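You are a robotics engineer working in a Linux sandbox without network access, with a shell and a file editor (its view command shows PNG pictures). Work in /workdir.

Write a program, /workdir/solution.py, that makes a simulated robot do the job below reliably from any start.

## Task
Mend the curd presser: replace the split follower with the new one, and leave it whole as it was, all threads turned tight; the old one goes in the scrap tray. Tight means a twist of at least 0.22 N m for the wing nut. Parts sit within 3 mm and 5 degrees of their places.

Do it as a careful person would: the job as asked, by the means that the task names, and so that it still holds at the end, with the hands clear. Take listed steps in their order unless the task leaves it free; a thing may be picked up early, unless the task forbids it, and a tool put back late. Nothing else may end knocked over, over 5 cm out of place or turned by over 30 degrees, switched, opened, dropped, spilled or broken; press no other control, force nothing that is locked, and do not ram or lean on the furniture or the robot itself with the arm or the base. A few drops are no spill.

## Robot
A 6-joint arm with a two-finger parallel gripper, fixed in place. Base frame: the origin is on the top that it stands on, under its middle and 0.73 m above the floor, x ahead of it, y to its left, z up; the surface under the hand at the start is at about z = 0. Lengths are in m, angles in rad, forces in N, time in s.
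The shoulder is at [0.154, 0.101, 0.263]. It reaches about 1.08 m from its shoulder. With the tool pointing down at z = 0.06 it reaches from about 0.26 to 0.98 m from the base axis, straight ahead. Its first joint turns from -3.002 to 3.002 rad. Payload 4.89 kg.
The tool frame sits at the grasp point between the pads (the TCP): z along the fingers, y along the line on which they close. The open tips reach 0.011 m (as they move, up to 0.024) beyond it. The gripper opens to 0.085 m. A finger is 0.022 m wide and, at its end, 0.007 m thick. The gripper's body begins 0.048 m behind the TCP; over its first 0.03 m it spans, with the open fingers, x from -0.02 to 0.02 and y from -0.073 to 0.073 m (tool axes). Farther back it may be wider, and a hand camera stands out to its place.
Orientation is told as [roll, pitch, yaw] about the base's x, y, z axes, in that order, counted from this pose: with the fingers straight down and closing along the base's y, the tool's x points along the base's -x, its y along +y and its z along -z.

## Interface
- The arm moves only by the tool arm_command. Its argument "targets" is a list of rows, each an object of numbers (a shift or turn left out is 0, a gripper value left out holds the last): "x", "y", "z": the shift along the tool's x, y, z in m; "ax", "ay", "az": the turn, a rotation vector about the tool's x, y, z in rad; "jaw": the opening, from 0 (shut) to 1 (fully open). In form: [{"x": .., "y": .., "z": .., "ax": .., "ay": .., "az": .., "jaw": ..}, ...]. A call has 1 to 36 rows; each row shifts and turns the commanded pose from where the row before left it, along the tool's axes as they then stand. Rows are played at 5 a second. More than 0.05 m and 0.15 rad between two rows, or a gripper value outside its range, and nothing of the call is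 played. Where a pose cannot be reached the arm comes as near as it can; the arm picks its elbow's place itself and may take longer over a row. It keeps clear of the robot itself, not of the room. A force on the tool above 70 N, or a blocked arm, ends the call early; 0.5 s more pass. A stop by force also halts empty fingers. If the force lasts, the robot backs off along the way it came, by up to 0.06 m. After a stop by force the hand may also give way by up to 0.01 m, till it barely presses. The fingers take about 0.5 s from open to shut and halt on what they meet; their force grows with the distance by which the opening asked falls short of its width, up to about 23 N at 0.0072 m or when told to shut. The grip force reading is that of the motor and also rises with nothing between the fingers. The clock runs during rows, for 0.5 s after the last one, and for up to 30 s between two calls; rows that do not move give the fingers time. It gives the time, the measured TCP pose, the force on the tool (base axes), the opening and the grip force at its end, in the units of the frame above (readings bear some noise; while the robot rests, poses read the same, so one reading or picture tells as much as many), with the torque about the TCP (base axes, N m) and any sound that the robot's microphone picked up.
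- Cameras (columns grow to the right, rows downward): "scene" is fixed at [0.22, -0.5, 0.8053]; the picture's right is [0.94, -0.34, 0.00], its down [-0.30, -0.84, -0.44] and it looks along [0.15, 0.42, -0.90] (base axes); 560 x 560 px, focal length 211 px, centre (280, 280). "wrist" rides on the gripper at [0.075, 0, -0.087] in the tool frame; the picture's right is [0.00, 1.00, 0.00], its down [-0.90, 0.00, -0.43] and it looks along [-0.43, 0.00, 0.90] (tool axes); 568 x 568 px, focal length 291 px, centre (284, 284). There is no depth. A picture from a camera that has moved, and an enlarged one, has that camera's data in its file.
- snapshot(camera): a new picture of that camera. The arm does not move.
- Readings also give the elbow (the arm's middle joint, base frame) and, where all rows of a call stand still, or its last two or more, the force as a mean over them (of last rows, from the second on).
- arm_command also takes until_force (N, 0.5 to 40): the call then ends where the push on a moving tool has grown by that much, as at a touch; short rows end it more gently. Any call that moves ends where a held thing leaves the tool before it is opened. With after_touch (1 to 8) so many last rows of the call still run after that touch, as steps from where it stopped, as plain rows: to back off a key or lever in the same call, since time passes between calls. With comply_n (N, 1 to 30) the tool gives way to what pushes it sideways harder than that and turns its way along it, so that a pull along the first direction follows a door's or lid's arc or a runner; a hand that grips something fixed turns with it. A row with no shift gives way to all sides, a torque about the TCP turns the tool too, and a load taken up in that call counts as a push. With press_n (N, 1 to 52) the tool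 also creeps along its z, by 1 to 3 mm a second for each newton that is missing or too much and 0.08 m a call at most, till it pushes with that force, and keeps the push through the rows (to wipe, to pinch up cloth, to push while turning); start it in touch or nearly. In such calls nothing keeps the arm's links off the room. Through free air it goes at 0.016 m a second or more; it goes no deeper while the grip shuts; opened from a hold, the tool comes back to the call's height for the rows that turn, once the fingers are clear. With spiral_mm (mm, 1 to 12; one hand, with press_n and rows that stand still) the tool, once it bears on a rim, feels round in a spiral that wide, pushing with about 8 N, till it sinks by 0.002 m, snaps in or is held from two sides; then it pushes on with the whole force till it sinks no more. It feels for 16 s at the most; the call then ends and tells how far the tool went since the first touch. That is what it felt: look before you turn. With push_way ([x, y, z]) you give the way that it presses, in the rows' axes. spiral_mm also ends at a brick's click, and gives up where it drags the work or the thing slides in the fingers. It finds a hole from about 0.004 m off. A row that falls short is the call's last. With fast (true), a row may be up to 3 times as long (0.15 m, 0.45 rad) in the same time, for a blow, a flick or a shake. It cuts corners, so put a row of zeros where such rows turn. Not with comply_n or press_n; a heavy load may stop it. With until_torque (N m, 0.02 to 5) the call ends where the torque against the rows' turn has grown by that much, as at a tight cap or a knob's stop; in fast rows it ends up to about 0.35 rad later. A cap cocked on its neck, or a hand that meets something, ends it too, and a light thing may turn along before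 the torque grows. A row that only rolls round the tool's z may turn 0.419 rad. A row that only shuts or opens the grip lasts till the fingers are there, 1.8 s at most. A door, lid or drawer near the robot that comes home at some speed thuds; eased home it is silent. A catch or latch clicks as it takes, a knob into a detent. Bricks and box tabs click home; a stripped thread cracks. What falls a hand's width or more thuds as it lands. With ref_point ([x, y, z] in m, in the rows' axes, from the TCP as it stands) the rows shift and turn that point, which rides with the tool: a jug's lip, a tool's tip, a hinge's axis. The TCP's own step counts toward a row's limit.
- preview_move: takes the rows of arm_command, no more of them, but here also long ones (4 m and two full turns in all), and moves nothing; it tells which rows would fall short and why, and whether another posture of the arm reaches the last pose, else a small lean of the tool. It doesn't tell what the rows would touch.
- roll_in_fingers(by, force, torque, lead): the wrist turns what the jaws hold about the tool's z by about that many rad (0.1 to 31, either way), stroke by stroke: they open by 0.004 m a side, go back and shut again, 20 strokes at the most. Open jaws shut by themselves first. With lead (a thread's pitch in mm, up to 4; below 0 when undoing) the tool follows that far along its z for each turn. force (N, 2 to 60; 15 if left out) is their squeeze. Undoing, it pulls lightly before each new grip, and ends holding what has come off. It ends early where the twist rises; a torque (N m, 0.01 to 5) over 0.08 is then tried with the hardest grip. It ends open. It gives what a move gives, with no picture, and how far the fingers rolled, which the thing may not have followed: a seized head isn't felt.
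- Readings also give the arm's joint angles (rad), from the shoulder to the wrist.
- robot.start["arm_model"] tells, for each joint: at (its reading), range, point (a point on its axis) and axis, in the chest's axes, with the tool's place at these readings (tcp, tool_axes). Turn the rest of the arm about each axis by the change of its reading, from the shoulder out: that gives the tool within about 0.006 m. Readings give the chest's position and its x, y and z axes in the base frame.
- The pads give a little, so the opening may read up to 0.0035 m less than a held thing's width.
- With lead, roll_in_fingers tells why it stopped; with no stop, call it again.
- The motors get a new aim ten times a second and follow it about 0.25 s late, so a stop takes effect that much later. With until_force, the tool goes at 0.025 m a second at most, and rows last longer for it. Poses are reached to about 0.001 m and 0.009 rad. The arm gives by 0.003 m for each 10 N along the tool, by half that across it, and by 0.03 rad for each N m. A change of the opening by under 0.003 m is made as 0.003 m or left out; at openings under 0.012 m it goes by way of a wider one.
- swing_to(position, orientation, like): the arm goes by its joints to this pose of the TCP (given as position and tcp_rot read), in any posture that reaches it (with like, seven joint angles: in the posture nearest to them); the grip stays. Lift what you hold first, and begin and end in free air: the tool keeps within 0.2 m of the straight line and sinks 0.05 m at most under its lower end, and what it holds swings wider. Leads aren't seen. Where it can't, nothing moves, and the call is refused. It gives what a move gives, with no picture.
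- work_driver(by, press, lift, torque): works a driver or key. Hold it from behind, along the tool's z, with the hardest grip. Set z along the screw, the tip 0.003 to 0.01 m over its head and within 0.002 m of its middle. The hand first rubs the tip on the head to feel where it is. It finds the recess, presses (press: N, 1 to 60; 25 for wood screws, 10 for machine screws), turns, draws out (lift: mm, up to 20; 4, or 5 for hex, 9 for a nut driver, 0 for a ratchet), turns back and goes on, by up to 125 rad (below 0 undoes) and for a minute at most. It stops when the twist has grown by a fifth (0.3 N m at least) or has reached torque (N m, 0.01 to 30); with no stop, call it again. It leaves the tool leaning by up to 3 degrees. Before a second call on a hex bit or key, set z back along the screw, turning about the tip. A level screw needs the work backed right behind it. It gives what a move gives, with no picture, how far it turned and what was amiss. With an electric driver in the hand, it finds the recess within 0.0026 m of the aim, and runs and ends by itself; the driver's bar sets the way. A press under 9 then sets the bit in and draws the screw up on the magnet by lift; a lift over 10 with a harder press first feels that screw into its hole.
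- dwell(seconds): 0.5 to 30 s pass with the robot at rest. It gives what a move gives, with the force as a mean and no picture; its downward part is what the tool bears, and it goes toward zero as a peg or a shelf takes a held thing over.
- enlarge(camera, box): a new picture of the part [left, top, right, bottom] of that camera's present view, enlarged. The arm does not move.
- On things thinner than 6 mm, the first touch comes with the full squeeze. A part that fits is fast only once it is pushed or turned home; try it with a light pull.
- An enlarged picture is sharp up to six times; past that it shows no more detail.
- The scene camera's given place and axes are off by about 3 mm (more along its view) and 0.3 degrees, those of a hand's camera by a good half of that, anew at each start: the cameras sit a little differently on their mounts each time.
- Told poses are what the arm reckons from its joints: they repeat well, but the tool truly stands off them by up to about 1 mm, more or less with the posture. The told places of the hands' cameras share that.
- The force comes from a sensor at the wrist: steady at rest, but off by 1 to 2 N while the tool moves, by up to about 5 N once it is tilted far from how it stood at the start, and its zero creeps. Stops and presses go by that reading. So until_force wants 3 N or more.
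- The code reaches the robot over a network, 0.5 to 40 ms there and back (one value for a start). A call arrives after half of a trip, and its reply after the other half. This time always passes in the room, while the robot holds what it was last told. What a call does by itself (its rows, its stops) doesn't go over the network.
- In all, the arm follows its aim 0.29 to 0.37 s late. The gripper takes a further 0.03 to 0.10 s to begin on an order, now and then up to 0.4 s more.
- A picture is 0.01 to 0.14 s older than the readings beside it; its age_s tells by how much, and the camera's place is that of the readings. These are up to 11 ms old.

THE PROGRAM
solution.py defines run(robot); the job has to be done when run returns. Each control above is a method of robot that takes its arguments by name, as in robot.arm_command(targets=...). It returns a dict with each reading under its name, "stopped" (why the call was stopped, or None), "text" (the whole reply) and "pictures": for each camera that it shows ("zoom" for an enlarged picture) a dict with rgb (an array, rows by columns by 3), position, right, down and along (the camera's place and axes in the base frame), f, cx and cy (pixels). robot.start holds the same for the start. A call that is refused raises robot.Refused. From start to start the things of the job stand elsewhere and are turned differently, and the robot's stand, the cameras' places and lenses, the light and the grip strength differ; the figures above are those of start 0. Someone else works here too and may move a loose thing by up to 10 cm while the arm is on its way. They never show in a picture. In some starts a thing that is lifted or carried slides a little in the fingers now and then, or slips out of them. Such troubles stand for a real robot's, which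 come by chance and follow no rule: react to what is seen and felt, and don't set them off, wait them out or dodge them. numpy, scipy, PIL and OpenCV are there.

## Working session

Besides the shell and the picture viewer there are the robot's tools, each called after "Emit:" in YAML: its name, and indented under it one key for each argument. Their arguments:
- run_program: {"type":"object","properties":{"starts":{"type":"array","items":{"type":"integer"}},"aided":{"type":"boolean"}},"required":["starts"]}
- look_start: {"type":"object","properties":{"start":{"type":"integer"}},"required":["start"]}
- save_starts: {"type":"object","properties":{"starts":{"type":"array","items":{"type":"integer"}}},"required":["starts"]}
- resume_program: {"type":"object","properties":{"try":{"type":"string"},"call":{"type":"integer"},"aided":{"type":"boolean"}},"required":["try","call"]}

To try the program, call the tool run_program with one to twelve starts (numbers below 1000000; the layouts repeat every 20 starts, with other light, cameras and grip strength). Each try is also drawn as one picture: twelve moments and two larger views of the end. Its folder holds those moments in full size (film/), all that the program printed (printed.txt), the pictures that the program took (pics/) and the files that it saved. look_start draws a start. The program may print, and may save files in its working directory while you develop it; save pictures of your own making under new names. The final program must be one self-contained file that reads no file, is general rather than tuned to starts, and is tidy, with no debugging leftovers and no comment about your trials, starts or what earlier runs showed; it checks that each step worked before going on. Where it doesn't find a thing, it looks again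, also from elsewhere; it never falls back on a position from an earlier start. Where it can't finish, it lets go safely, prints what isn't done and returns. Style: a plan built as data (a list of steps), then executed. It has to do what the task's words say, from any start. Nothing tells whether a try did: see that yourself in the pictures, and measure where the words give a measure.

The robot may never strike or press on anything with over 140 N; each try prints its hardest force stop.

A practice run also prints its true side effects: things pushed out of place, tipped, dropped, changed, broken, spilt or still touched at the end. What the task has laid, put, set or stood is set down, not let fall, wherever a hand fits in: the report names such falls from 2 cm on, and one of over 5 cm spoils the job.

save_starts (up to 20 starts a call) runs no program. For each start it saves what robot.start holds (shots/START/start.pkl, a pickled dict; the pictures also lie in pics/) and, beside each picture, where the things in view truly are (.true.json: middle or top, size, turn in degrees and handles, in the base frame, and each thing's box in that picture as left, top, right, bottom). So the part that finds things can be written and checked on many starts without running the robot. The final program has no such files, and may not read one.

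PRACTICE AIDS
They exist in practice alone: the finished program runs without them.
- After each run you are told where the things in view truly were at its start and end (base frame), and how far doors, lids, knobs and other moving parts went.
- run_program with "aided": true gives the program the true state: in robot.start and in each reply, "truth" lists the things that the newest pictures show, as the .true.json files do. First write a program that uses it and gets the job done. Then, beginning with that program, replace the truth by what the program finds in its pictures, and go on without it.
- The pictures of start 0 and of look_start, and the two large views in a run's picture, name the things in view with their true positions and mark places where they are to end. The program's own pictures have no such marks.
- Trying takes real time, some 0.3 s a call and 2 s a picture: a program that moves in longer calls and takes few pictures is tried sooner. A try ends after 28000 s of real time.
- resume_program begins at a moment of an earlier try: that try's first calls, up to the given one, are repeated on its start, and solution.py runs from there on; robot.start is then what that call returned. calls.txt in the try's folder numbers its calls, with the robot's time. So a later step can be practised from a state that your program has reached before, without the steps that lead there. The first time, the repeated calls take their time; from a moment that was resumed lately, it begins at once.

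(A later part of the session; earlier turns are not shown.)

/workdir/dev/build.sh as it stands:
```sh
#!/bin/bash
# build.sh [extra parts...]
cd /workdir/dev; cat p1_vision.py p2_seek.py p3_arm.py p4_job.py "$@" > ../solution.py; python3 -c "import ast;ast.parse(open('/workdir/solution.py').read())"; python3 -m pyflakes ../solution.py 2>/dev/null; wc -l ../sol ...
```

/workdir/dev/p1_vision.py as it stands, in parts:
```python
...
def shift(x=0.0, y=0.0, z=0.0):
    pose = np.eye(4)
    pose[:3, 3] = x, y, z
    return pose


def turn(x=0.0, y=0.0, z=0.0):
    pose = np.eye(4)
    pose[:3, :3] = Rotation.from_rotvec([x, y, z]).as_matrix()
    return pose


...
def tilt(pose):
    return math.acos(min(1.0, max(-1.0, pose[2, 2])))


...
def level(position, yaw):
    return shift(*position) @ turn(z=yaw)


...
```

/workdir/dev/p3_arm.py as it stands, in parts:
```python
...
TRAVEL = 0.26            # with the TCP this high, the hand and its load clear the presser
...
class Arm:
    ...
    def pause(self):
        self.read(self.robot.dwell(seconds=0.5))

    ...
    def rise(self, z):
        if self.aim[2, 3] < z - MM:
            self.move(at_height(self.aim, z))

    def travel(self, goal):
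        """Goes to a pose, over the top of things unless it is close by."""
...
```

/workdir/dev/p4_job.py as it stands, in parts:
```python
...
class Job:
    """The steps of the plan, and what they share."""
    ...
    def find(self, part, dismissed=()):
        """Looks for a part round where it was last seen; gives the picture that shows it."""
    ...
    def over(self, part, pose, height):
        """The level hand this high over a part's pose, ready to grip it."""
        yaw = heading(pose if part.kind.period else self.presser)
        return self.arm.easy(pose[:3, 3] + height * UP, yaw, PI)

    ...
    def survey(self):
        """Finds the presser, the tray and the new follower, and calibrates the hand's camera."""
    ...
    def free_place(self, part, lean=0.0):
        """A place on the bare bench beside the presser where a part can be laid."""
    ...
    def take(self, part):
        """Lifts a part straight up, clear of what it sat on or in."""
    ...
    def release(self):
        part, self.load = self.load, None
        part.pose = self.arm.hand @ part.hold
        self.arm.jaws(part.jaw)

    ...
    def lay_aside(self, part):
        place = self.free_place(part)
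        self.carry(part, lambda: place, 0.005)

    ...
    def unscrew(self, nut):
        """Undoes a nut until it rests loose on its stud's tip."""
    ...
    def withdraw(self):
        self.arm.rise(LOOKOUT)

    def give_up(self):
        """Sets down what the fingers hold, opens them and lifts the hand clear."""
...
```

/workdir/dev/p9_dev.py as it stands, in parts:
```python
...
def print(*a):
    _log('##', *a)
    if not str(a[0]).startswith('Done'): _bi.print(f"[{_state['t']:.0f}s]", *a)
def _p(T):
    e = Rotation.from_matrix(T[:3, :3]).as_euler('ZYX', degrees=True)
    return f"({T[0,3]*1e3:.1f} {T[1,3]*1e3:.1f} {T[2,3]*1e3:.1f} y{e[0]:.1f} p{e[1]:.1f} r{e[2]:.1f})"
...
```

```bash
cd /workdir && sed -n 331,800p dev/p4_job.py; cat dev/p9_dev.py
```

```text
            if (arm.clears(hand, part.jaw, obstacles) and self.has_room(part, hand @ back)
                    and arm.reaches(at_height(hand @ back, TRAVEL), hand @ back, hand)):
                break
        else:
            raise Trouble("it lies where the fingers cannot get at it")
        arm.move(at_height(hand @ back, TRAVEL))
        arm.settle(hand @ back)
        arm.feel(hand, 5, 3 * MM)
        arm.jaws(0.0)
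        if arm.gap > 0.01:
            part.hold = inverse(hand) @ part.pose
            self.load, arm.loaded = part, True
            arm.move(arm.aim @ back)
            self.set_down(part, float(np.clip(righting(part.hold), *LEANS)))
        else:
            arm.jaws(part.jaw)
        arm.move(arm.aim @ back)
        arm.rise(TRAVEL)

    def set_down(self, part, lean):
        """Lowers the held part on to a free place till it touches, and lets go of it."""
        arm = self.arm
        hand = self.over(part, self.free_place(part, lean), 0) @ turn(y=lean)
        lowest = min(apply(hand @ part.hold, part.shape.corners())[:, 2].min(), -0.027)
        arm.travel(at_height(hand, 0.02 - lowest))
        if not arm.feel(at_height(hand, 0.01), 4, 1.5 * MM):
            raise Trouble("the bench is not felt under it")
        self.release()

    def take(self, part):
        """Lifts a part straight up, clear of what it sat on or in."""
        arm = self.arm
        for _ in range(3):
            self.grasp(part)
            start = arm.aim
            clear = part.mouth + 6 * MM if self.in_presser(part.pose) else part.pose[2, 3] + 0.01
            if not arm.feel(at_height(start, clear + part.grip), 9, 3 * MM):
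                return
            arm.move(start)
            self.release()
            if part.kind is NUT_KIND and self.in_presser(part.pose):
                self.spin(part, 2 * PI)
            arm.rise(part.pose[2, 3] + part.look)
        raise Trouble("it does not come free")

    def release(self):
        part, self.load = self.load, None
        part.pose = self.arm.hand @ part.hold
        self.arm.jaws(part.jaw)

    def check_hold(self, part):
        """Measures how a part sits in the fingers; tells whether it could be made out."""
        arm = self.arm
        view = self.look(apply(arm.hand @ part.hold, part.shape.corners()))
        slides = [(0, 0, 0, 0, 0, 0)] + [
            sign * np.array(six) for six in ((5 * MM, 0, 0, 0, 0, 0), (0, 0, 0, 0, 0.15, 0))
            for sign in (1, -1)]
        guesses = [arm.hand @ nudge(six) @ part.hold for six in slides]
        spin = {NUT_KIND: 0.2, BAR_KIND: 0.02, FOLLOWER_KIND: 0}[part.kind]
        grade, pose = best_fit(view, part.shape, guesses, (3 * MM, MM, 3 * MM, 0.01, 0.06, spin),
                               part.kind.margin * np.array([0.4, 0.25, 0.15, 0.08]), arm.hand)
        if grade > LIKELY:
            part.hold = inverse(arm.hand) @ pose
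        return grade > LIKELY

    def lower(self, part, target, mouth, entry=np.eye(4)):
        """Lowers the held part to a pose; tells whether it came to rest there.

        From the height `mouth` down it may meet something; `entry` shifts it at that height.
        """
        arm = self.arm
        target = self.over(part, target, 0)
        arm.travel(at_height(target, mouth + 0.015) @ inverse(part.hold))
        self.check_hold(part)
        arm.settle(entry @ at_height(target, mouth + 0.005) @ inverse(part.hold),
                   0.5 * MM if mouth == STUD_TOP else MM)
        met = arm.feel(shift(z=-0.008) @ target @ inverse(part.hold), 4, 1.5 * MM)
        return met and (arm.hand @ part.hold)[2, 3] < target[2, 3] + 4 * MM

    def carry(self, part, target, mouth, entries=(np.eye(4),) * 3):
        """Takes a part to the pose that `target()` gives and sets it down there."""
        arm = self.arm
        for _ in range(8):
            try:
                self.take(part)
                for entry in entries:
                    pose = target()
                    if self.lower(part, pose, mouth, entry):
                        break
                    arm.rise(mouth + part.grip + 0.01)
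                else:
                    raise Trouble("it does not go into its place")
                self.release()
            except Slipped:
                print("  it slipped from the fingers")
                seat = self.seat(part)
                part.pose = seat if apart(arm.hand, seat) < 0.02 else level(arm.hand[:3, 3] * [1, 1, 0], 0)
                self.load = None
                arm.rise(TRAVEL)
                continue
            arm.move(at_height(arm.aim, pose[2, 3] + part.look))
            if self.view_at(part, pose, part.kind.spread(3 * MM, 0.2)) and upright(part.pose):
                return
        raise Trouble("it does not stay where it is put")

    def lay_aside(self, part):
        place = self.free_place(part)
        self.carry(part, lambda: place, 0.005)

    def scrap(self, part):
        self.find(self.tray)
        self.carry(part, self.tray_floor, TRAY.corners()[:, 2].max())
        if apart(part.pose, self.tray.pose) > 0.025:
            raise Trouble("it is not in the tray")

    def tray_floor(self):
        """The middle of the tray, seen again past the follower in the fingers."""
        arm = self.arm
        for side in (0.07, -0.07):
            arm.travel(self.over(self.load, self.tray.pose, TRAVEL) @ shift(0.06, side))
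            view = self.look(behind=FOLLOWER.at(arm.hand @ self.load.hold))
            pose = self.search(view, self.tray, self.tray.pose[:2, 3], 0.2)
            if pose is not None:
                self.tray.pose = pose
                return at_height(pose, TRAY_FLOOR)
        raise Trouble("the tray is out of sight")

    def seat(self, part):
        """Where a part comes to rest in the presser; a nut does so on its stud's tip."""
        return self.presser @ shift(z=THREAD if part.kind is NUT_KIND else 0) @ part.home

    def install(self, part):
        first = np.eye(4)
        if part.kind is FOLLOWER_KIND:
            first = shift(*(self.mould() - self.presser)[:3, 3])
        entries = [first, first] + [shift(*way) @ first for way in circle(1.2 * MM, 0, 6)]
        self.carry(part, lambda: self.seat(part), part.mouth, entries)

    def mould(self):
        """Where the empty mould stands; it has a little play on the board."""
        self.arm.travel(self.presser @ shift(z=TRAVEL))
        view = self.look(apply(self.presser, MOULD.corners()), STUDS.at(self.presser))
        grade, pose = best_fit(view, MOULD, [self.presser], (2 * MM, 2 * MM, 0, 0, 0, 0),
                               (3 * MM, 2 * MM, MM))
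        if grade < LIKELY:
            raise Trouble("the mould is not in its place")
        return pose

    # Turning the nuts

    def view_nut(self, nut, rise=3 * MM, across=0.5 * MM):
        """Measures the height and the wings' heading of a nut on its stud."""
        if not self.view_at(nut, nut.pose, (across, across, rise, 0, 0, 0.2)):
            raise Trouble("the nut does not show on its stud")

    def reach_nut(self, nut, **spreads):
        """Brings the open fingers down round a nut on its stud."""
        arm = self.arm
        arm.jaws(nut.jaw)
        arm.travel(self.over(nut, nut.pose, nut.look))
        self.view_nut(nut, **spreads)
        hand = self.over(nut, nut.pose, nut.grip)
        arm.settle(shift(z=nut.look - nut.grip) @ hand)
        if arm.feel(hand, 6, 4 * MM):
            raise Trouble("something is in the fingers' way")
        arm.settle(hand)

    def roll(self, angle, **options):
        count = math.ceil(abs(angle) / 0.4)
        return self.arm.play([{"az": -angle / count}] * count, **options) if count else True

    def wind_back(self, nut, way):
        """Lines the open fingers up with the wings; gives the turn that is then free."""
        arm = self.arm
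        twist = way * arm.twist(level(nut.pose[:3, 3], heading(nut.pose)))
        twist = PI / 2 + 0.6 - (PI / 2 + 0.6 - twist) % PI
        self.roll(arm.twist(arm.aim) - way * twist)
        return twist + PI / 2

    def spin(self, nut, angle):
        """Turns a nut by strokes, undoing it if the angle is positive; tells if it ran freely."""
        arm = self.arm
        way = math.copysign(1, angle)
        while way * angle > 0.01:
            stroke = way * min(self.wind_back(nut, way), abs(angle))
            foot = np.clip(nut.pose[2, 3] + stroke * PITCH / (2 * PI), NUT_SEAT, NUT_SEAT + THREAD)
            hand = level((*nut.pose[:2, 3], foot + nut.grip), heading(arm.aim))
            if apart(arm.hand, hand) > 0.8 * MM:
                arm.settle(at_height(hand, arm.aim[2, 3]))
            arm.play([{"jaw": 0.0}, as_row(inverse(arm.aim) @ hand)])
            if abs(arm.gap - nut.width) > 4 * MM:
                raise Trouble("the fingers do not get hold of the nut")
            free = self.roll(stroke, **({} if way > 0 else {"until_torque": SNUG}))
            nut.pose = level((*nut.pose[:2, 3], foot), heading(arm.hand))
            arm.jaws(nut.jaw)
            if not free:
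                return False
            angle -= stroke
        return True

    def unscrew(self, nut):
        """Undoes a nut until it rests loose on its stud's tip."""
        self.reach_nut(nut, rise=0, across=2 * MM)
        nut.home = inverse(self.presser) @ level(nut.pose[:3, 3], heading(self.presser))
        self.spin(nut, PI / 2)
        self.view_nut(nut)
        for _ in range(3):
            self.spin(nut, 2 * PI * (NUT_SEAT + THREAD - nut.pose[2, 3]) / PITCH + PI)
            self.view_nut(nut)
            if nut.pose[2, 3] > NUT_SEAT + THREAD - 1.2 * MM:
                return self.arm.rise(nut.pose[2, 3] + nut.look)
        raise Trouble("the nut does not rise on its thread")

    def run_down(self, nut):
        """Screws a nut down from its stud's tip until it is just short of the bar."""
        self.reach_nut(nut)
        for _ in range(5):
            way_left = min(nut.pose[2, 3] - NUT_SEAT, THREAD) - 0.4 * MM
            free = self.spin(nut, -2 * PI * way_left / PITCH)
            self.view_nut(nut)
            if nut.pose[2, 3] < NUT_SEAT + 1.2 * MM:
                return self.arm.rise(nut.pose[2, 3] + nut.look)
            if not free:
                self.spin(nut, PI)
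                self.view_nut(nut)
        raise Trouble("the nut does not run down its thread")

    def tighten(self, nut):
        """Turns a nut on until it bears on the bar, then in small steps until it is tight."""
        arm = self.arm
        self.reach_nut(nut)
        for _ in range(4):
            if not self.spin(nut, -PI):
                self.view_nut(nut)
                torque = self.wring(nut)
                if torque >= TIGHT:
                    print(f"  it took {torque:.2f} N m")
                    return arm.rise(nut.pose[2, 3] + nut.look)
            self.view_nut(nut)
        raise Trouble("the nut does not come tight")

    def wring(self, nut):
        """Twists a nut by one slow stroke at the most; gives the torque that it then held."""
        arm = self.arm
        room = min(self.wind_back(nut, -1), PI / 2)
        arm.settle(level(nut.pose[:3, 3] + nut.grip * UP, heading(arm.aim)))
        zero, start, torque = arm.torque, arm.twist(arm.aim), 0.0
        arm.jaws(0.0)
        while torque < TIGHT and arm.twist(arm.aim) - start < room:
            arm.play([{"az": 0.025}] * (2 if torque > TIGHT / 2 else 4))
            torque = arm.torque - zero
            if torque >= TIGHT:
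                arm.pause()
                torque = arm.torque - zero
        nut.pose = level(nut.pose[:3, 3], heading(arm.hand))
        arm.jaws(nut.jaw)
        return torque

    # Finishing

    def inspect(self):
        """Checks that every part of the presser is back in its place."""
        for name in ("cross bar", "near nut", "far nut"):
            part = self.parts[name]
            self.arm.travel(self.over(part, part.pose, part.look))
            if part.kind is NUT_KIND:
                self.view_nut(part)
            elif not self.view_at(part, part.pose, part.kind.spread(2 * MM, 0.05)):
                raise Trouble(f"the {name} does not show in its place")
            if np.linalg.norm((part.pose - self.presser @ part.home)[:3, 3]) > 3 * MM:
                raise Trouble(f"the {name} is out of its place")

    def withdraw(self):
        self.arm.rise(LOOKOUT)

    def give_up(self):
        """Sets down what the fingers hold, opens them and lifts the hand clear."""
        arm = self.arm
        steps = [lambda: arm.loaded and self.set_down(self.load, 0.0),
                 lambda: arm.loaded and arm.feel(at_height(arm.aim, 0.01), 4, 2 * MM),
                 lambda: arm.jaws(0.75), lambda: arm.rise(LOOKOUT)]
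        for step in steps:
            with contextlib.suppress(Trouble, Slipped, self.robot.Refused):
                step()


PLAN = [
    ("find the presser, the tray and the new follower", Job.survey),
    ("unscrew the near nut", Job.unscrew, "near nut"),
    ("lay the near nut aside", Job.lay_aside, "near nut"),
    ("unscrew the far nut", Job.unscrew, "far nut"),
    ("lay the far nut aside", Job.lay_aside, "far nut"),
    ("lay the cross bar aside", Job.lay_aside, "cross bar"),
    ("put the split follower in the scrap tray", Job.scrap, "split follower"),
    ("put the new follower in the mould", Job.install, "new follower"),
    ("put the cross bar on the studs", Job.install, "cross bar"),
    ("put the far nut on its stud", Job.install, "far nut"),
    ("screw the far nut down", Job.run_down, "far nut"),
    ("put the near nut on its stud", Job.install, "near nut"),
    ("screw the near nut down", Job.run_down, "near nut"),
    ("tighten the near nut", Job.tighten, "near nut"),
    ("tighten the far nut", Job.tighten, "far nut"),
    ("check the presser", Job.inspect),
    ("lift the hand clear", Job.withdraw),
]


def run(robot):
    job = Job(robot)
    for number, (words, step, *names) in enumerate(PLAN):
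        try:
            step(job, *(job.parts[name] for name in names))
        except (Trouble, robot.Refused) as trouble:
            job.give_up()
            print(f"Could not {words}: {trouble}.")
            print("Not done: " + "; ".join(entry[0] for entry in PLAN[number:]) + ".")
            return
        print(f"Done: {words}.")


# ======================================================================== DEV ONLY
import pickle as _pickle, time as _time, traceback as _tb, builtins as _bi, os as _os, sys as _sys
_LOG = open('log.txt', 'a')
_state = {'n': 0, 'truth': None, 'job': None, 'fit': 0, 't': 0}
def _log(*a):
    _LOG.write(' '.join(str(x) for x in a) + '\n'); _LOG.flush()
def print(*a):
    _log('##', *a)
    if not str(a[0]).startswith('Done'): _bi.print(f"[{_state['t']:.0f}s]", *a)
def _p(T):
    e = Rotation.from_matrix(T[:3, :3]).as_euler('ZYX', degrees=True)
    return f"({T[0,3]*1e3:.1f} {T[1,3]*1e3:.1f} {T[2,3]*1e3:.1f} y{e[0]:.1f} p{e[1]:.1f} r{e[2]:.1f})"
def _who():
    names = [f.name for f in _tb.extract_stack() if not f.name.startswith('_') and f.name not in ('run', '<module>', 'play', 'call', '<lambda>', '<genexpr>')]
    return '.'.join(names[-3:])
class _Robot:
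    def __init__(s, r): s._r = r; s.start = r.start; s.Refused = r.Refused
    def __getattr__(s, name):
        f = getattr(s._r, name)
        def call(**kw):
            try: rep = f(**kw)
            except s._r.Refused as e:
                _log('REFUSED', name, e); raise
            _state['n'] += 1
            if rep.get('truth'): _state['truth'] = rep['truth']
            if 'position' in rep and name != 'snapshot':
                _state['t'] = rep['t']
                p = np.array(rep['position']) * 1e3; r = np.array(rep['tcp_rot']) * 1e3
                known = ('t:', 'position', 'tcp_rot', 'ft_force', 'torque:', 'finger_gap', 'grasp_force', 'joint angles', 'elbow', 'joints allow', 'chest', 'mean force', 'stopped in', 'stops so far')
                ex = ' | '.join(l for l in rep['text'].split('\n') if l and not l.startswith(known))
                o = {k: v for k, v in kw.items() if k.startswith('until')}
                _log(f"{_state['n']} t{rep['t']:.1f} {_who()} n{len(kw.get('targets', []))}{o or ''} p {p[0]:.1f} {p[1]:.1f} {p[2]:.1f} r {r[0]:.0f} {r[1]:.0f} {r[2]:.0f} j7 {rep['joint angles'][-1]:.2f} F{rep['ft_force']} Tz{rep['torque'][2]} g{rep['finger_gap']*1e3:.1f}", (rep['stopped'] or '')[:90], ex[:200])
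            else:
                _log(_state['n'], name, _who(), rep['text'][:150].replace('\n', ' ') if name == 'preview_move' else '')
            return rep
        return call
_NAMES = {id(NUT): 'nut', id(BAR): 'bar', id(FOLLOWER): 'follower', id(TRAY): 'tray', id(PRESSER): 'presser', id(MOULD): 'mould'}
_best_fit = best_fit
def best_fit(view, shape, guesses, spread, reaches, axes=np.eye(4), **kw):
    source, guesses = guesses, []
    def _tap():
        for g in source:
            guesses.append(g); yield g
    out = _best_fit(view, shape, _tap(), spread, reaches, axes, **kw)
    grade, pose = out
    _state['fit'] += 1; nm = _NAMES.get(id(shape), '?')
    if pose is None:
        _log(f"   FIT{_state['fit']} {nm} {_who()} none of {len(guesses)}")
    else:
        tr = ''
        if _state['truth']:
            c = apply(pose, (shape.corners().min(0) + shape.corners().max(0)) / 2)
            L = [t for t in _state['truth'] if 'centre' in t and nm in t['name']]
            if L:
                t = min(L, key=lambda t: np.linalg.norm(c - t['centre'])); tr = f"TRUE {[round(x*1e3) for x in t['centre'][:2]]} z{t['foot_top_z'][0]*1e3:.0f} y{t['yaw']} t{t['tilt']}"
        rel = 'inhand' + _p(inverse(axes) @ pose) if not np.allclose(axes, np.eye(4)) else ''
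        _log(f"   FIT{_state['fit']} {nm} {_who()} s{grade:.2f} of{len(guesses)} {_p(pose)} {rel} {tr}")
    _os.makedirs('fits', exist_ok=True)
    _pickle.dump(dict(n=_state['n'], focal=view.focal, centre=view.centre, camera=view.camera, solids=view.screen.solids, shape=nm, guesses=guesses, spread=spread, reaches=reaches, axes=axes, pose=pose, grade=grade, truth=_state['truth'], who=_who(),
                      png=cv2.imencode('.png', view.rgb.astype('u1')[..., ::-1])[1]), open(f"fits/{_state['fit']:03d}.pkl", 'wb'))
    return out
_calibrate = calibrate
def calibrate(views, presser):
    g, pose, c = _calibrate(views, presser)
    _log('   CAL', _p(pose), 'corr', _p(c), round(g, 2))
    return g, pose, c
_run = run
def run(robot):
    try:
        _run(_Robot(robot))
    except Exception:
        _log(_tb.format_exc()); raise
    _bi.print('end at', _state['t'], 'calls', _state['n'])
```

```bash
cd /workdir && cat > dev/x_rescue.py <<'EOF'

def _topple(job, part, place, lean_x, lean_y, height):
    arm = job.arm
    hand = job.over(part, place, height) @ turn(x=lean_x, y=lean_y)
    arm.travel(hand)
    job.release()
    part.pose = level(part.pose[:3, 3] * [1, 1, 0], 0)
    arm.pause()
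    arm.rise(TRAVEL)

def _run(robot):
    job = Job(robot)
    arm = job.arm
    job.survey()
    nut = job.parts["near nut"]; fol = job.parts["new follower"]
    job.unscrew(nut)
    ways = [(0.7, 0.0, 0.085, None), (0.0, 0.9, 0.06, None), (-0.6, 0.3, 0.085, 0.115), (0.7, -0.4, 0.085, None)]
    for i, (lx, ly, h, near) in enumerate(ways):
        try:
            job.take(nut)
            place = job.free_place(nut)
            if near: place = job.presser @ shift(0.02, job.front * near); h = 0.12; lx = 0.0; ly = 0
            print('topple nut', i)
            _topple(job, nut, place, lx, ly, h)
            job.find(nut)
            print('found', _p(nut.pose), 'tilt', round(math.degrees(tilt(nut.pose))))
        except Slipped:
            print('slipped'); nut.pose = level(arm.hand[:3, 3] * [1, 1, 0], 0); job.load = None; arm.rise(TRAVEL)
        except Trouble as t:
            print('TROUBLE', t); job.give_up(); break
    try:
        job.lay_aside(nut)
        print('nut laid', _p(nut.pose))
    except Trouble as t:
        print('TROUBLE', t); job.give_up()
    try:
        job.take(fol)
        place = job.free_place(fol)
        print('topple follower')
        _topple(job, fol, place, 0, 1.15, 0.085)
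        job.find(fol)
        print('found', _p(fol.pose), 'tilt', round(math.degrees(tilt(fol.pose))))
        job.lay_aside(fol)
        print('follower laid', _p(fol.pose))
    except Slipped:
        print('slipped')
    except Trouble as t:
        print('TROUBLE', t); job.give_up()
    job.withdraw()
EOF
dev/build.sh p9_dev.py x_rescue.py
```

```text
1523 ../solution.py
```

Emit:
run_program:
  starts: [0,2,6]
  aided: true

```text
start 0: the program ran to its end; ended at 302 s after 217 calls; force stops 0; side effects: none; picture: runs/015_start0/film.png
truly, at the start (base frame, m): curd mould middle [0.3, -0.42, 0.062], turned -90.0 degrees; new follower middle [0.135, -0.546, 0.033], turned -158.0 degrees; cross bar middle [0.3, -0.42, 0.147], turned -90.0 degrees; wing nut middle [0.3, -0.335, 0.166], turned -90.0 degrees; wing nut middle [0.3, -0.505, 0.166], turned -90.0 degrees; split follower middle [0.3, -0.42, 0.105], turned -90.0 degrees; scrap top [0.405, -0.15, 0.004], turned -90.0 degrees
truly, at the end (base frame, m): curd mould middle [0.3, -0.42, 0.062], turned -90.0 degrees; new follower middle [0.13, -0.541, 0.033], turned 179.0 degrees; cross bar middle [0.3, -0.42, 0.147], turned -90.0 degrees; wing nut middle [0.121, -0.275, 0.011], turned 60.0 degrees; wing nut middle [0.3, -0.505, 0.166], turned -90.0 degrees; split follower middle [0.3, -0.42, 0.105], turned -90.0 degrees; scrap top [0.405, -0.15, 0.004], turned -90.0 degrees
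[172s] topple nut 0
[172s] TROUBLE the arm cannot get there
[223s] nut laid (130.7 -339.7 0.0 y-90.4 p0.0 r0.0)
[248s] topple follower
[261s] found (135.9 -382.5 0.0 y-18.2 p0.0 r0.0) tilt 0
[299s] follower laid (129.6 -541.0 0.0 y5.1 p0.0 r0.0)
end at 301.6 calls 216

start 2: the program ran to its end; ended at 332 s after 264 calls; force stops 0; side effects: none; picture: runs/015_start2/film.png
truly, at the start (base frame, m): curd mould middle [0.2, -0.57, 0.062], turned -90.0 degrees; new follower middle [0.178, -0.83, 0.033], turned 125.0 degrees; cross bar middle [0.2, -0.57, 0.147], turned -90.0 degrees; wing nut middle [0.2, -0.485, 0.166], turned -90.0 degrees; wing nut middle [0.2, -0.655, 0.166], turned -90.0 degrees; split follower middle [0.2, -0.57, 0.105], turned -90.0 degrees; scrap top [0.305, -0.3, 0.004], turned -90.0 degrees; scrap tray middle [0.305, -0.3, 0.015], turned -90.0 degrees
truly, at the end (base frame, m): curd mould middle [0.2, -0.57, 0.062], turned -90.0 degrees; new follower middle [0.031, -0.451, 0.033], turned 120.0 degrees; cross bar middle [0.2, -0.57, 0.147], turned -90.0 degrees; wing nut middle [0.029, -0.659, 0.011], turned -90.0 degrees; wing nut middle [0.2, -0.655, 0.166], turned -90.0 degrees; split follower middle [0.2, -0.57, 0.105], turned -90.0 degrees; scrap top [0.305, -0.3, 0.004], turned -90.0 degrees
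[162s] topple nut 0
[162s] TROUBLE the arm cannot get there
[211s] nut laid (29.1 -658.5 -0.0 y-90.1 p0.0 r0.0)
[235s] topple follower
[248s] found (30.1 -451.3 0.0 y1.7 p0.0 r0.0) tilt 0
[329s] TROUBLE the fingers do not get hold of it
end at 332.1 calls 263

start 6: the program ran to its end; ended at 299 s after 213 calls; force stops 0; side effects: none; picture: runs/015_start6/film.png
truly, at the start (base frame, m): curd mould middle [0.57, 0.2, 0.062], turned 0.0 degrees; new follower middle [0.811, 0.202, 0.033], turned -72.0 degrees; cross bar middle [0.57, 0.2, 0.147], turned 0.0 degrees; wing nut middle [0.485, 0.2, 0.166], turned 0.0 degrees; wing nut middle [0.655, 0.2, 0.166], turned 0.0 degrees; split follower middle [0.57, 0.2, 0.105], turned 0.0 degrees; scrap top [0.3, 0.305, 0.004], turned 0.0 degrees
truly, at the end (base frame, m): curd mould middle [0.57, 0.2, 0.062], turned 0.0 degrees; new follower middle [0.741, 0.03, 0.033], turned 106.0 degrees; cross bar middle [0.57, 0.2, 0.147], turned 0.0 degrees; wing nut middle [0.567, 0.11, 0.011], turned -177.0 degrees; wing nut middle [0.655, 0.2, 0.166], turned 0.0 degrees; split follower middle [0.57, 0.2, 0.105], turned 0.0 degrees; scrap top [0.3, 0.305, 0.004], turned 0.0 degrees
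[174s] topple nut 0
[187s] found (566.9 110.3 0.0 y4.3 p0.0 r0.0) tilt 0
[195s] TROUBLE it lies where the fingers cannot get at it
[209s] TROUBLE it lies where the fingers cannot get at it
[246s] topple follower
[260s] found (579.8 21.3 0.0 y-7.2 p0.0 r0.0) tilt 0
[297s] follower laid (740.4 29.8 -0.0 y-6.5 p0.0 r0.0)
end at 299.4 calls 213
```

```bash
cd /workdir && for s in 0 2 6; do echo "=== $s"; grep -n "topple nut" runs/015_start$s/log.txt | head -1; done; grep -B6 -A8 "topple nut" runs/015_start0/log.txt | cut -c1-330; echo; grep -A200 "topple follower" runs/015_start2/log.txt | cut -c1-230 | head -80
```

```text
=== 0
117:## topple nut 0
=== 2
116:## topple nut 0
=== 6
115:## topple nut 0
102 t169.1 travel.rise.move n3 p 299.7 -335.8 259.3 r -2 -2 -110 j7 -1.17 F[-0.3, 0.9, -0.4] Tz-0.02 g18.1  
103 preview_move free_place.travel.reaches every row is in reach
104 t171.3 free_place.travel.move n8 p 300.1 -420.4 419.6 r 0 -2 -525 j7 -0.81 F[-0.3, 0.5, -0.1] Tz-0.02 g18.1  
105 t172.3 free_place.look.pause n0 p 299.8 -420.6 419.3 r 0 -2 -530 j7 -0.80 F[-0.3, 0.6, 0.0] Tz-0.02 g18.1  
106 snapshot free_place.look.picture 
107 preview_move free_place.reaches every row is in reach
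## topple nut 0
108 preview_move travel.reaches would fall short: row 2 (row 2: the arm would meet the robot's body; short by 0.044 m and 0.227 rad; no clear posture reaches the last pose from here;
REFUSED swing_to it found no way there; nothing moved
## TROUBLE the arm cannot get there
109 t173.4 free_place.look.pause n0 p 299.8 -420.6 419.3 r 0 -2 -530 j7 -0.80 F[-0.5, 0.7, 0.2] Tz-0.02 g18.1  
110 snapshot free_place.look.picture 
111 preview_move set_down.free_place.reaches every row is in reach
112 preview_move set_down.travel.reaches every row is in reach
113 t176.2 set_down.travel.move n10 p 130.2 -419.5 259.8 r 2 -2 -1578 j7 -0.15 F[0.0, 0.2, 0.1] Tz0.0 g18.1  

## topple follower
172 preview_move travel.reaches every row is in reach
173 t238.7 travel.move n16 p 30.5 -539.1 259.4 r -5 1150 -1583 j7 -0.09 F[-0.5, -1.1, -1.8] Tz-0.08 g36.0  
174 t240.9 travel.move n8 p 30.2 -539.4 85.0 r -7 1150 -1582 j7 -0.09 F[-1.0, -0.9, -0.6] Tz-0.12 g36.0  
175 t241.9 release.jaws n1 p 30.2 -539.4 85.0 r -7 1150 -1582 j7 -0.09 F[-1.2, -0.7, 0.4] Tz-0.15 g64.0  
176 t242.9 pause n0 p 30.2 -539.4 85.0 r -7 1150 -1582 j7 -0.09 F[-1.0, -0.9, 0.5] Tz-0.14 g64.0  
177 t244.5 rise.move n5 p 31.0 -539.1 260.3 r -5 1147 -1581 j7 -0.09 F[-1.0, -0.5, -0.2] Tz-0.18 g64.0  
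178 preview_move lookouts.travel.reaches every row is in reach
179 t247.2 lookouts.travel.move n10 p 31.6 -488.2 259.4 r -3 2 -1700 j7 -0.20 F[0.4, -1.2, -0.1] Tz-0.02 g64.0  
180 t248.2 lookouts.look.pause n0 p 31.3 -488.4 259.5 r -5 3 -1700 j7 -0.20 F[0.1, -1.0, 0.1] Tz-0.02 g64.0  
181 snapshot lookouts.look.picture 
   FIT16 follower search.sight.best_fit s0.90 of1 (30.1 -451.3 0.0 y1.7 p0.0 r0.0)  TRUE [31, -451] z0 y120.0 t0
## found (30.1 -451.3 0.0 y1.7 p0.0 r0.0) tilt 0
182 preview_move free_place.travel.reaches every row is in reach
183 t250.7 free_place.travel.move n9 p 201.2 -570.9 419.7 r 2 5 -529 j7 -1.03 F[-0.5, -0.4, 0.0] Tz-0.02 g64.0  
184 t251.7 free_place.look.pause n0 p 201.0 -570.8 419.5 r 3 3 -531 j7 -1.03 F[-0.6, -0.3, -0.2] Tz-0.02 g64.0  
185 snapshot free_place.look.picture 
186 preview_move lay_aside.free_place.reaches every row is in reach
187 t252.6 grasp.approach.jaws n1 p 201.0 -570.8 419.5 r 3 3 -531 j7 -1.03 F[-0.6, -0.3, 0.1] Tz-0.01 g64.0  
188 preview_move lookouts.travel.reaches every row is in reach
189 t255.4 lookouts.travel.move n11 p 32.0 -450.7 259.8 r 4 -4 -1946 j7 0.01 F[-0.3, -0.7, 0.9] Tz0.0 g64.0  
190 t256.4 lookouts.look.pause n0 p 32.1 -450.8 260.0 r 0 -4 -1944 j7 0.01 F[-0.3, -0.7, 1.0] Tz0.0 g64.0  
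191 snapshot lookouts.look.picture 
   FIT17 follower search.sight.best_fit s0.87 of1 (29.9 -451.1 0.0 y6.3 p0.0 r0.0)  TRUE [31, -451] z0 y120.0 t0
192 t259.1 approach.travel.move n5 p 31.0 -450.8 95.7 r 0 0 -1944 j7 0.01 F[-0.8, -0.5, 0.8] Tz-0.01 g64.0  
193 t260.1 view_at.look.pause n0 p 30.9 -450.7 95.7 r 0 2 -1944 j7 0.01 F[-0.7, -0.5, 0.8] Tz0.0 g64.0  
194 enlarge view_at.look.picture 
   FIT18 follower approach.view_at.best_fit s0.68 of1 (31.1 -450.3 0.0 y6.3 p0.0 r0.0)  TRUE [31, -451] z0 y120.0 t0
   FIT19 follower search.sight.best_fit s0.67 of6 (31.1 -450.3 0.0 y0.3 p0.0 r0.0)  TRUE [31, -451] z0 y120.0 t0
195 t261.4 grasp.settle.move n1 p 31.5 -450.0 95.6 r 0 0 -1944 j7 0.01 F[-0.6, -0.7, 0.8] Tz0.0 g64.0  
196 t263.0 take.grasp.feel n10{'until_force': 6} p 32.1 -450.4 82.6 r 0 0 -1944 j7 0.01 F[-0.3, -0.2, 0.8] Tz0.03 g64.0  out of reach, approached as far as the arm can: row 5 (row 5: the arm would meet the robot's body; short by 0
197 t264.0 grasp.feel.pause n0 p 32.1 -450.4 82.6 r 0 2 -1944 j7 0.01 F[-0.2, -0.1, 0.7] Tz0.03 g64.0  
198 t264.9 grasp.rise.move n1 p 32.0 -450.0 95.0 r 0 0 -1944 j7 0.01 F[0.1, -0.3, 0.0] Tz-0.03 g64.0  
199 t265.7 grasp.approach.jaws n1 p 32.0 -450.1 94.9 r 0 2 -1944 j7 0.01 F[0.1, -0.1, -0.2] Tz-0.03 g64.0  
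200 t267.3 lookouts.rise.move n5 p 32.1 -449.9 260.0 r 0 0 -1944 j7 0.01 F[-1.1, -1.0, -0.3] Tz0.0 g64.0  
201 t268.1 lookouts.travel.move n1 p 32.0 -450.1 259.7 r 0 2 -1944 j7 0.01 F[-1.1, -0.9, -0.1] Tz-0.01 g64.0  
202 t269.1 lookouts.look.pause n0 p 32.0 -450.1 259.7 r 0 2 -1944 j7 0.01 F[-0.9, -0.8, -0.2] Tz0.01 g64.0  
203 snapshot lookouts.look.picture 
   FIT20 follower search.sight.best_fit s0.86 of1 (29.9 -450.8 0.0 y-11.0 p0.0 r0.0)  TRUE [31, -451] z0 y120.0 t0
204 t271.8 approach.travel.move n5 p 31.0 -450.8 95.2 r 0 2 -1944 j7 0.01 F[-0.9, -0.7, 0.9] Tz0.01 g64.0  
205 t272.8 view_at.look.pause n0 p 31.0 -450.9 95.5 r 0 2 -1944 j7 0.01 F[-1.1, -0.6, 0.6] Tz0.0 g64.0  
206 enlarge view_at.look.picture 
   FIT21 follower approach.view_at.best_fit s0.65 of1 (31.3 -450.6 -0.0 y-7.3 p0.0 r0.0)  TRUE [31, -451] z0 y120.0 t0
   FIT22 follower search.sight.best_fit s0.69 of5 (31.3 -450.6 0.0 y1.8 p0.0 r0.0)  TRUE [31, -451] z0 y120.0 t0
207 t274.0 grasp.settle.move n1 p 32.3 -450.4 95.4 r 0 0 -1944 j7 0.01 F[-1.2, -0.8, 0.5] Tz0.01 g64.0  
208 t274.9 grasp.settle.move n1 p 32.3 -450.3 95.4 r 0 2 -1944 j7 0.01 F[-1.2, -0.8, 0.4] Tz0.01 g64.0  
209 t275.7 grasp.settle.move n1 p 30.9 -450.8 95.3 r 0 2 -1944 j7 0.01 F[-1.1, -0.8, 0.3] Tz0.01 g64.0  
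210 t277.1 take.grasp.feel n10{'until_force': 6} p 30.8 -450.9 83.8 r 0 0 -1944 j7 0.01 F[-0.7, -0.7, -0.3] Tz0.02 g64.0  out of reach, approached as far as the arm can: row 4 (row 4: the arm would meet the robot's body; short by 
211 t278.1 grasp.feel.pause n0 p 30.8 -450.8 83.8 r 0 2 -1944 j7 0.01 F[-0.8, -1.0, -0.3] Tz0.02 g64.0  
212 t278.9 grasp.rise.move n1 p 31.0 -450.6 94.9 r 0 0 -1944 j7 0.01 F[-0.2, -0.6, -0.3] Tz-0.02 g64.0  
213 t279.7 grasp.approach.jaws n1 p 31.0 -450.7 94.7 r 0 2 -1944 j7 0.01 F[-0.3, -0.5, -0.2] Tz-0.03 g64.0  
214 t281.4 lookouts.rise.move n5 p 31.3 -450.3 260.0 r 0 0 -1944 j7 0.01 F[-1.9, -0.5, -0.2] Tz-0.03 g64.0  
215 t282.2 lookouts.travel.move n1 p 31.2 -450.5 259.7 r 0 2 -1944 j7 0.01 F[-1.7, -0.5, -0.4] Tz-0.03 g64.0  
216 t283.2 lookouts.look.pause n0 p 31.2 -450.5 259.7 r 0 2 -1944 j7 0.01 F[-1.7, -0.4, 0.0] Tz-0.02 g64.0  
217 snapshot lookouts.look.picture 
   FIT23 follower search.sight.best_fit s0.86 of1 (30.0 -450.9 0.0 y-9.3 p0.0 r0.0)  TRUE [31, -451] z0 y120.0 t0
218 t285.8 approach.travel.move n5 p 29.8 -451.1 95.4 r 0 2 -1944 j7 0.01 F[-1.1, -0.7, 1.0] Tz0.03 g64.0  
219 t286.8 view_at.look.pause n0 p 29.7 -451.1 95.6 r 0 2 -1944 j7 0.01 F[-1.2, -0.8, 1.0] Tz0.03 g64.0  
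220 enlarge view_at.look.picture 
   FIT24 follower approach.view_at.best_fit s0.64 of1 (31.2 -450.4 0.0 y-6.9 p0.0 r0.0)  TRUE [31, -451] z0 y120.0 t0
   FIT25 follower search.sight.best_fit s0.66 of5 (31.2 -450.4 0.0 y5.3 p0.0 r0.0)  TRUE [31, -451] z0 y120.0 t0
221 t288.1 grasp.settle.move n1 p 31.1 -450.8 95.5 r 0 0 -1944 j7 0.01 F[-1.5, -0.3, 0.6] Tz0.01 g64.0  
222 t289.5 take.grasp.feel n10{'until_force': 6} p 30.9 -450.8 84.3 r 0 0 -1944 j7 0.01 F[-1.4, -0.9, 0.4] Tz0.02 g64.0  out of reach, approached as far as the arm can: row 4 (row 4: the arm would meet the robot's body; short by 0
223 t290.5 grasp.feel.pause n0 p 30.9 -450.8 84.3 r 0 2 -1944 j7 0.01 F[-1.1, -1.0, 0.4] Tz0.02 g64.0  
224 t291.3 grasp.rise.move n1 p 31.3 -450.5 95.3 r 0 0 -1944 j7 0.01 F[-0.6, 0.1, 0.2] Tz0.0 g64.0  
225 t292.1 grasp.approach.jaws n1 p 31.3 -450.6 95.2 r 0 2 -1944 j7 0.01 F[-0.7, 0.0, 0.2] Tz0.0 g64.0  
226 t293.8 lookouts.rise.move n5 p 31.2 -450.5 259.8 r 0 0 -1944 j7 0.01 F[-0.6, 0.0, -0.3] Tz0.0 g64.0  
227 t294.6 lookouts.travel.move n1 p 31.1 -450.7 259.6 r 0 2 -1944 j7 0.01 F[-0.6, -0.1, -0.4] Tz-0.01 g64.0  
228 t295.6 lookouts.look.pause n0 p 31.1 -450.7 259.6 r 0 2 -1944 j7 0.01 F[-0.6, 0.0, -0.5] Tz-0.01 g64.0  
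229 snapshot lookouts.look.picture 
   FIT26 follower search.sight.best_fit s0.86 of1 (30.0 -450.8 0.0 y5.8 p0.0 r0.0)  TRUE [31, -451] z0 y120.0 t0
230 t298.2 approach.travel.move n5 p 29.7 -451.3 95.3 r 0 2 -1944 j7 0.01 F[-1.4, -0.6, 1.1] Tz0.01 g64.0  
231 t299.2 view_at.look.pause n0 p 29.7 -451.2 95.1 r 0 2 -1944 j7 0.01 F[-1.2, -0.6, 1.1] Tz0.01 g64.0  
232 enlarge view_at.look.picture 
   FIT27 follower approach.view_at.best_fit s0.71 of1 (31.1 -450.4 0.0 y7.8 p0.0 r0.0)  TRUE [31, -451] z0 y120.0 t0
   FIT28 follower search.sight.best_fit s0.73 of5 (31.1 -450.5 0.0 y7.6 p0.0 r0.0)  TRUE [31, -451] z0 y120.0 t0
233 t300.5 grasp.settle.move n1 p 30.6 -451.6 95.1 r 0 2 -1944 j7 0.01 F[-1.1, -0.7, 0.9] Tz-0.01 g64.0  
234 t301.3 grasp.settle.move n1 p 31.3 -450.5 95.1 r 0 0 -1944 j7 0.01 F[-0.8, -1.0, 1.2] Tz-0.01 g64.0  
235 t302.7 take.grasp.feel n10{'until_force': 6} p 31.0 -450.7 83.7 r 0 0 -1944 j7 0.01 F[-0.9, -0.8, 0.4] Tz0.03 g64.0  out of reach, approached as far as the arm can: row 4 (row 4: the arm would meet the robot's body; short by 0
236 t303.7 grasp.feel.pause n0 p 31.1 -450.7 83.7 r 0 2 -1944 j7 0.01 F[-1.0, -1.0, 0.4] Tz0.03 g64.0  
```

```bash
cd /workdir && grep -A45 "topple nut" runs/015_start6/log.txt | cut -c1-230
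```

```text
## topple nut 0
106 preview_move travel.reaches every row is in reach
107 t177.1 travel.move n13 p 569.3 29.5 259.1 r 700 -1 -2 j7 -0.62 F[1.1, 0.8, -0.7] Tz0.09 g17.9  
108 t179.4 travel.move n8 p 569.8 29.4 84.3 r 700 -1 -2 j7 -0.62 F[0.5, 0.4, -0.5] Tz0.04 g17.9  
109 t180.5 release.jaws n1 p 569.7 29.4 84.2 r 700 -1 -2 j7 -0.62 F[0.6, 0.4, -0.2] Tz0.05 g50.8  
110 t181.5 pause n0 p 569.7 29.4 84.3 r 700 -1 -2 j7 -0.62 F[0.7, 0.4, -0.2] Tz0.05 g50.8  
111 t183.2 rise.move n5 p 569.7 29.3 259.5 r 696 -2 -2 j7 -0.62 F[0.6, 0.2, -1.3] Tz0.06 g50.8  
112 t185.9 lookouts.travel.move n10 p 569.8 45.6 260.0 r 2 -2 -593 j7 0.42 F[0.1, -0.6, 0.0] Tz0.01 g50.8  
113 t187.0 lookouts.look.pause n0 p 569.7 45.5 259.9 r 2 0 -593 j7 0.41 F[0.2, -0.5, 0.0] Tz0.0 g50.8  
114 snapshot lookouts.look.picture 
   FIT9 nut search.sight.best_fit none of 0
   FIT10 nut search.sight.best_fit s0.81 of1 (566.9 110.3 0.0 y4.3 p0.0 r0.0)  TRUE [567, 110] z0 y-177.0 t0
## found (566.9 110.3 0.0 y4.3 p0.0 r0.0) tilt 0
115 t188.3 grasp.approach.jaws n1 p 569.7 45.5 259.9 r 2 0 -593 j7 0.41 F[0.2, -0.5, 0.0] Tz0.01 g50.8  
116 preview_move lookouts.travel.reaches every row is in reach
117 t189.8 lookouts.travel.move n4 p 567.2 109.9 259.6 r -1 0 -54 j7 0.01 F[0.3, -0.3, 0.1] Tz0.01 g50.8  
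118 t190.8 lookouts.look.pause n0 p 567.1 109.8 259.6 r -2 0 -56 j7 0.01 F[0.1, -0.1, -0.3] Tz0.01 g50.8  
119 snapshot lookouts.look.picture 
   FIT11 nut search.sight.best_fit s0.81 of1 (567.2 110.1 0.0 y3.6 p0.0 r0.0)  TRUE [567, 110] z0 y-177.0 t0
120 t192.4 approach.travel.move n3 p 566.8 109.8 150.7 r 0 3 56 j7 -0.10 F[0.2, -0.1, 0.1] Tz0.04 g50.8  
121 t193.4 view_at.look.pause n0 p 566.9 109.8 150.8 r -2 2 56 j7 -0.10 F[0.1, -0.2, 0.1] Tz0.04 g50.8  
122 enlarge view_at.look.picture 
   FIT12 nut approach.view_at.best_fit s0.93 of1 (566.8 110.3 0.0 y3.5 p0.0 r0.0)  TRUE [567, 110] z0 y-177.0 t0
123 t194.8 rescue.rise.move n3 p 567.2 109.6 259.0 r -2 2 56 j7 -0.10 F[0.2, 0.0, -0.6] Tz-0.04 g50.8  
## TROUBLE it lies where the fingers cannot get at it
124 t196.0 give_up.jaws n1 p 567.1 109.6 259.3 r -2 2 56 j7 -0.10 F[0.3, -0.2, -0.7] Tz-0.03 g63.9  
125 t197.3 give_up.rise.move n3 p 566.7 109.5 358.9 r -2 2 56 j7 -0.10 F[0.6, 0.2, -0.5] Tz-0.02 g63.9  
126 preview_move free_place.travel.reaches every row is in reach
127 t199.7 free_place.travel.move n8 p 569.7 199.6 418.9 r -2 2 1042 j7 -0.92 F[0.1, 0.0, 0.0] Tz0.01 g63.9  
128 t200.7 free_place.look.pause n0 p 569.7 199.3 419.3 r -2 0 1040 j7 -0.92 F[0.1, -0.1, -0.1] Tz0.0 g63.9  
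129 snapshot free_place.look.picture 
130 preview_move lay_aside.free_place.reaches every row is in reach
131 t201.9 grasp.approach.jaws n1 p 569.7 199.4 419.3 r -2 0 1040 j7 -0.92 F[0.3, 0.0, 0.0] Tz0.0 g50.8  
132 preview_move lookouts.travel.reaches every row is in reach
133 t204.2 lookouts.travel.move n8 p 566.4 109.8 259.0 r 3 5 -51 j7 0.00 F[0.2, 0.1, -0.1] Tz-0.02 g50.8  
134 t205.3 lookouts.look.pause n0 p 566.3 109.9 259.0 r 2 5 -48 j7 0.00 F[0.3, 0.1, -0.1] Tz-0.02 g50.8  
135 snapshot lookouts.look.picture 
   FIT13 nut search.sight.best_fit s0.84 of1 (567.0 110.2 0.0 y3.8 p0.0 r0.0)  TRUE [567, 110] z0 y-177.0 t0
136 t206.8 approach.travel.move n3 p 566.3 110.1 150.5 r 2 -2 59 j7 -0.11 F[0.2, 0.2, 0.0] Tz0.02 g50.8  
137 t207.8 view_at.look.pause n0 p 566.5 110.1 150.5 r 2 -4 59 j7 -0.11 F[0.1, 0.4, 0.2] Tz0.02 g50.8  
138 enlarge view_at.look.picture 
   FIT14 nut approach.view_at.best_fit s0.89 of1 (566.7 110.4 0.0 y3.7 p0.0 r0.0)  TRUE [567, 110] z0 y-177.0 t0
139 t209.2 rescue.rise.move n3 p 566.8 110.2 259.1 r 2 -4 59 j7 -0.11 F[0.4, 0.1, -0.4] Tz0.01 g50.8  
## TROUBLE it lies where the fingers cannot get at it
140 t210.4 give_up.jaws n1 p 566.8 110.2 259.2 r 2 -4 59 j7 -0.11 F[0.3, 0.3, -0.4] Tz0.0 g63.9  
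141 t211.8 give_up.rise.move n3 p 566.6 110.1 358.8 r 0 2 60 j7 -0.11 F[0.3, 0.1, 0.0] Tz-0.01 g63.9  
```

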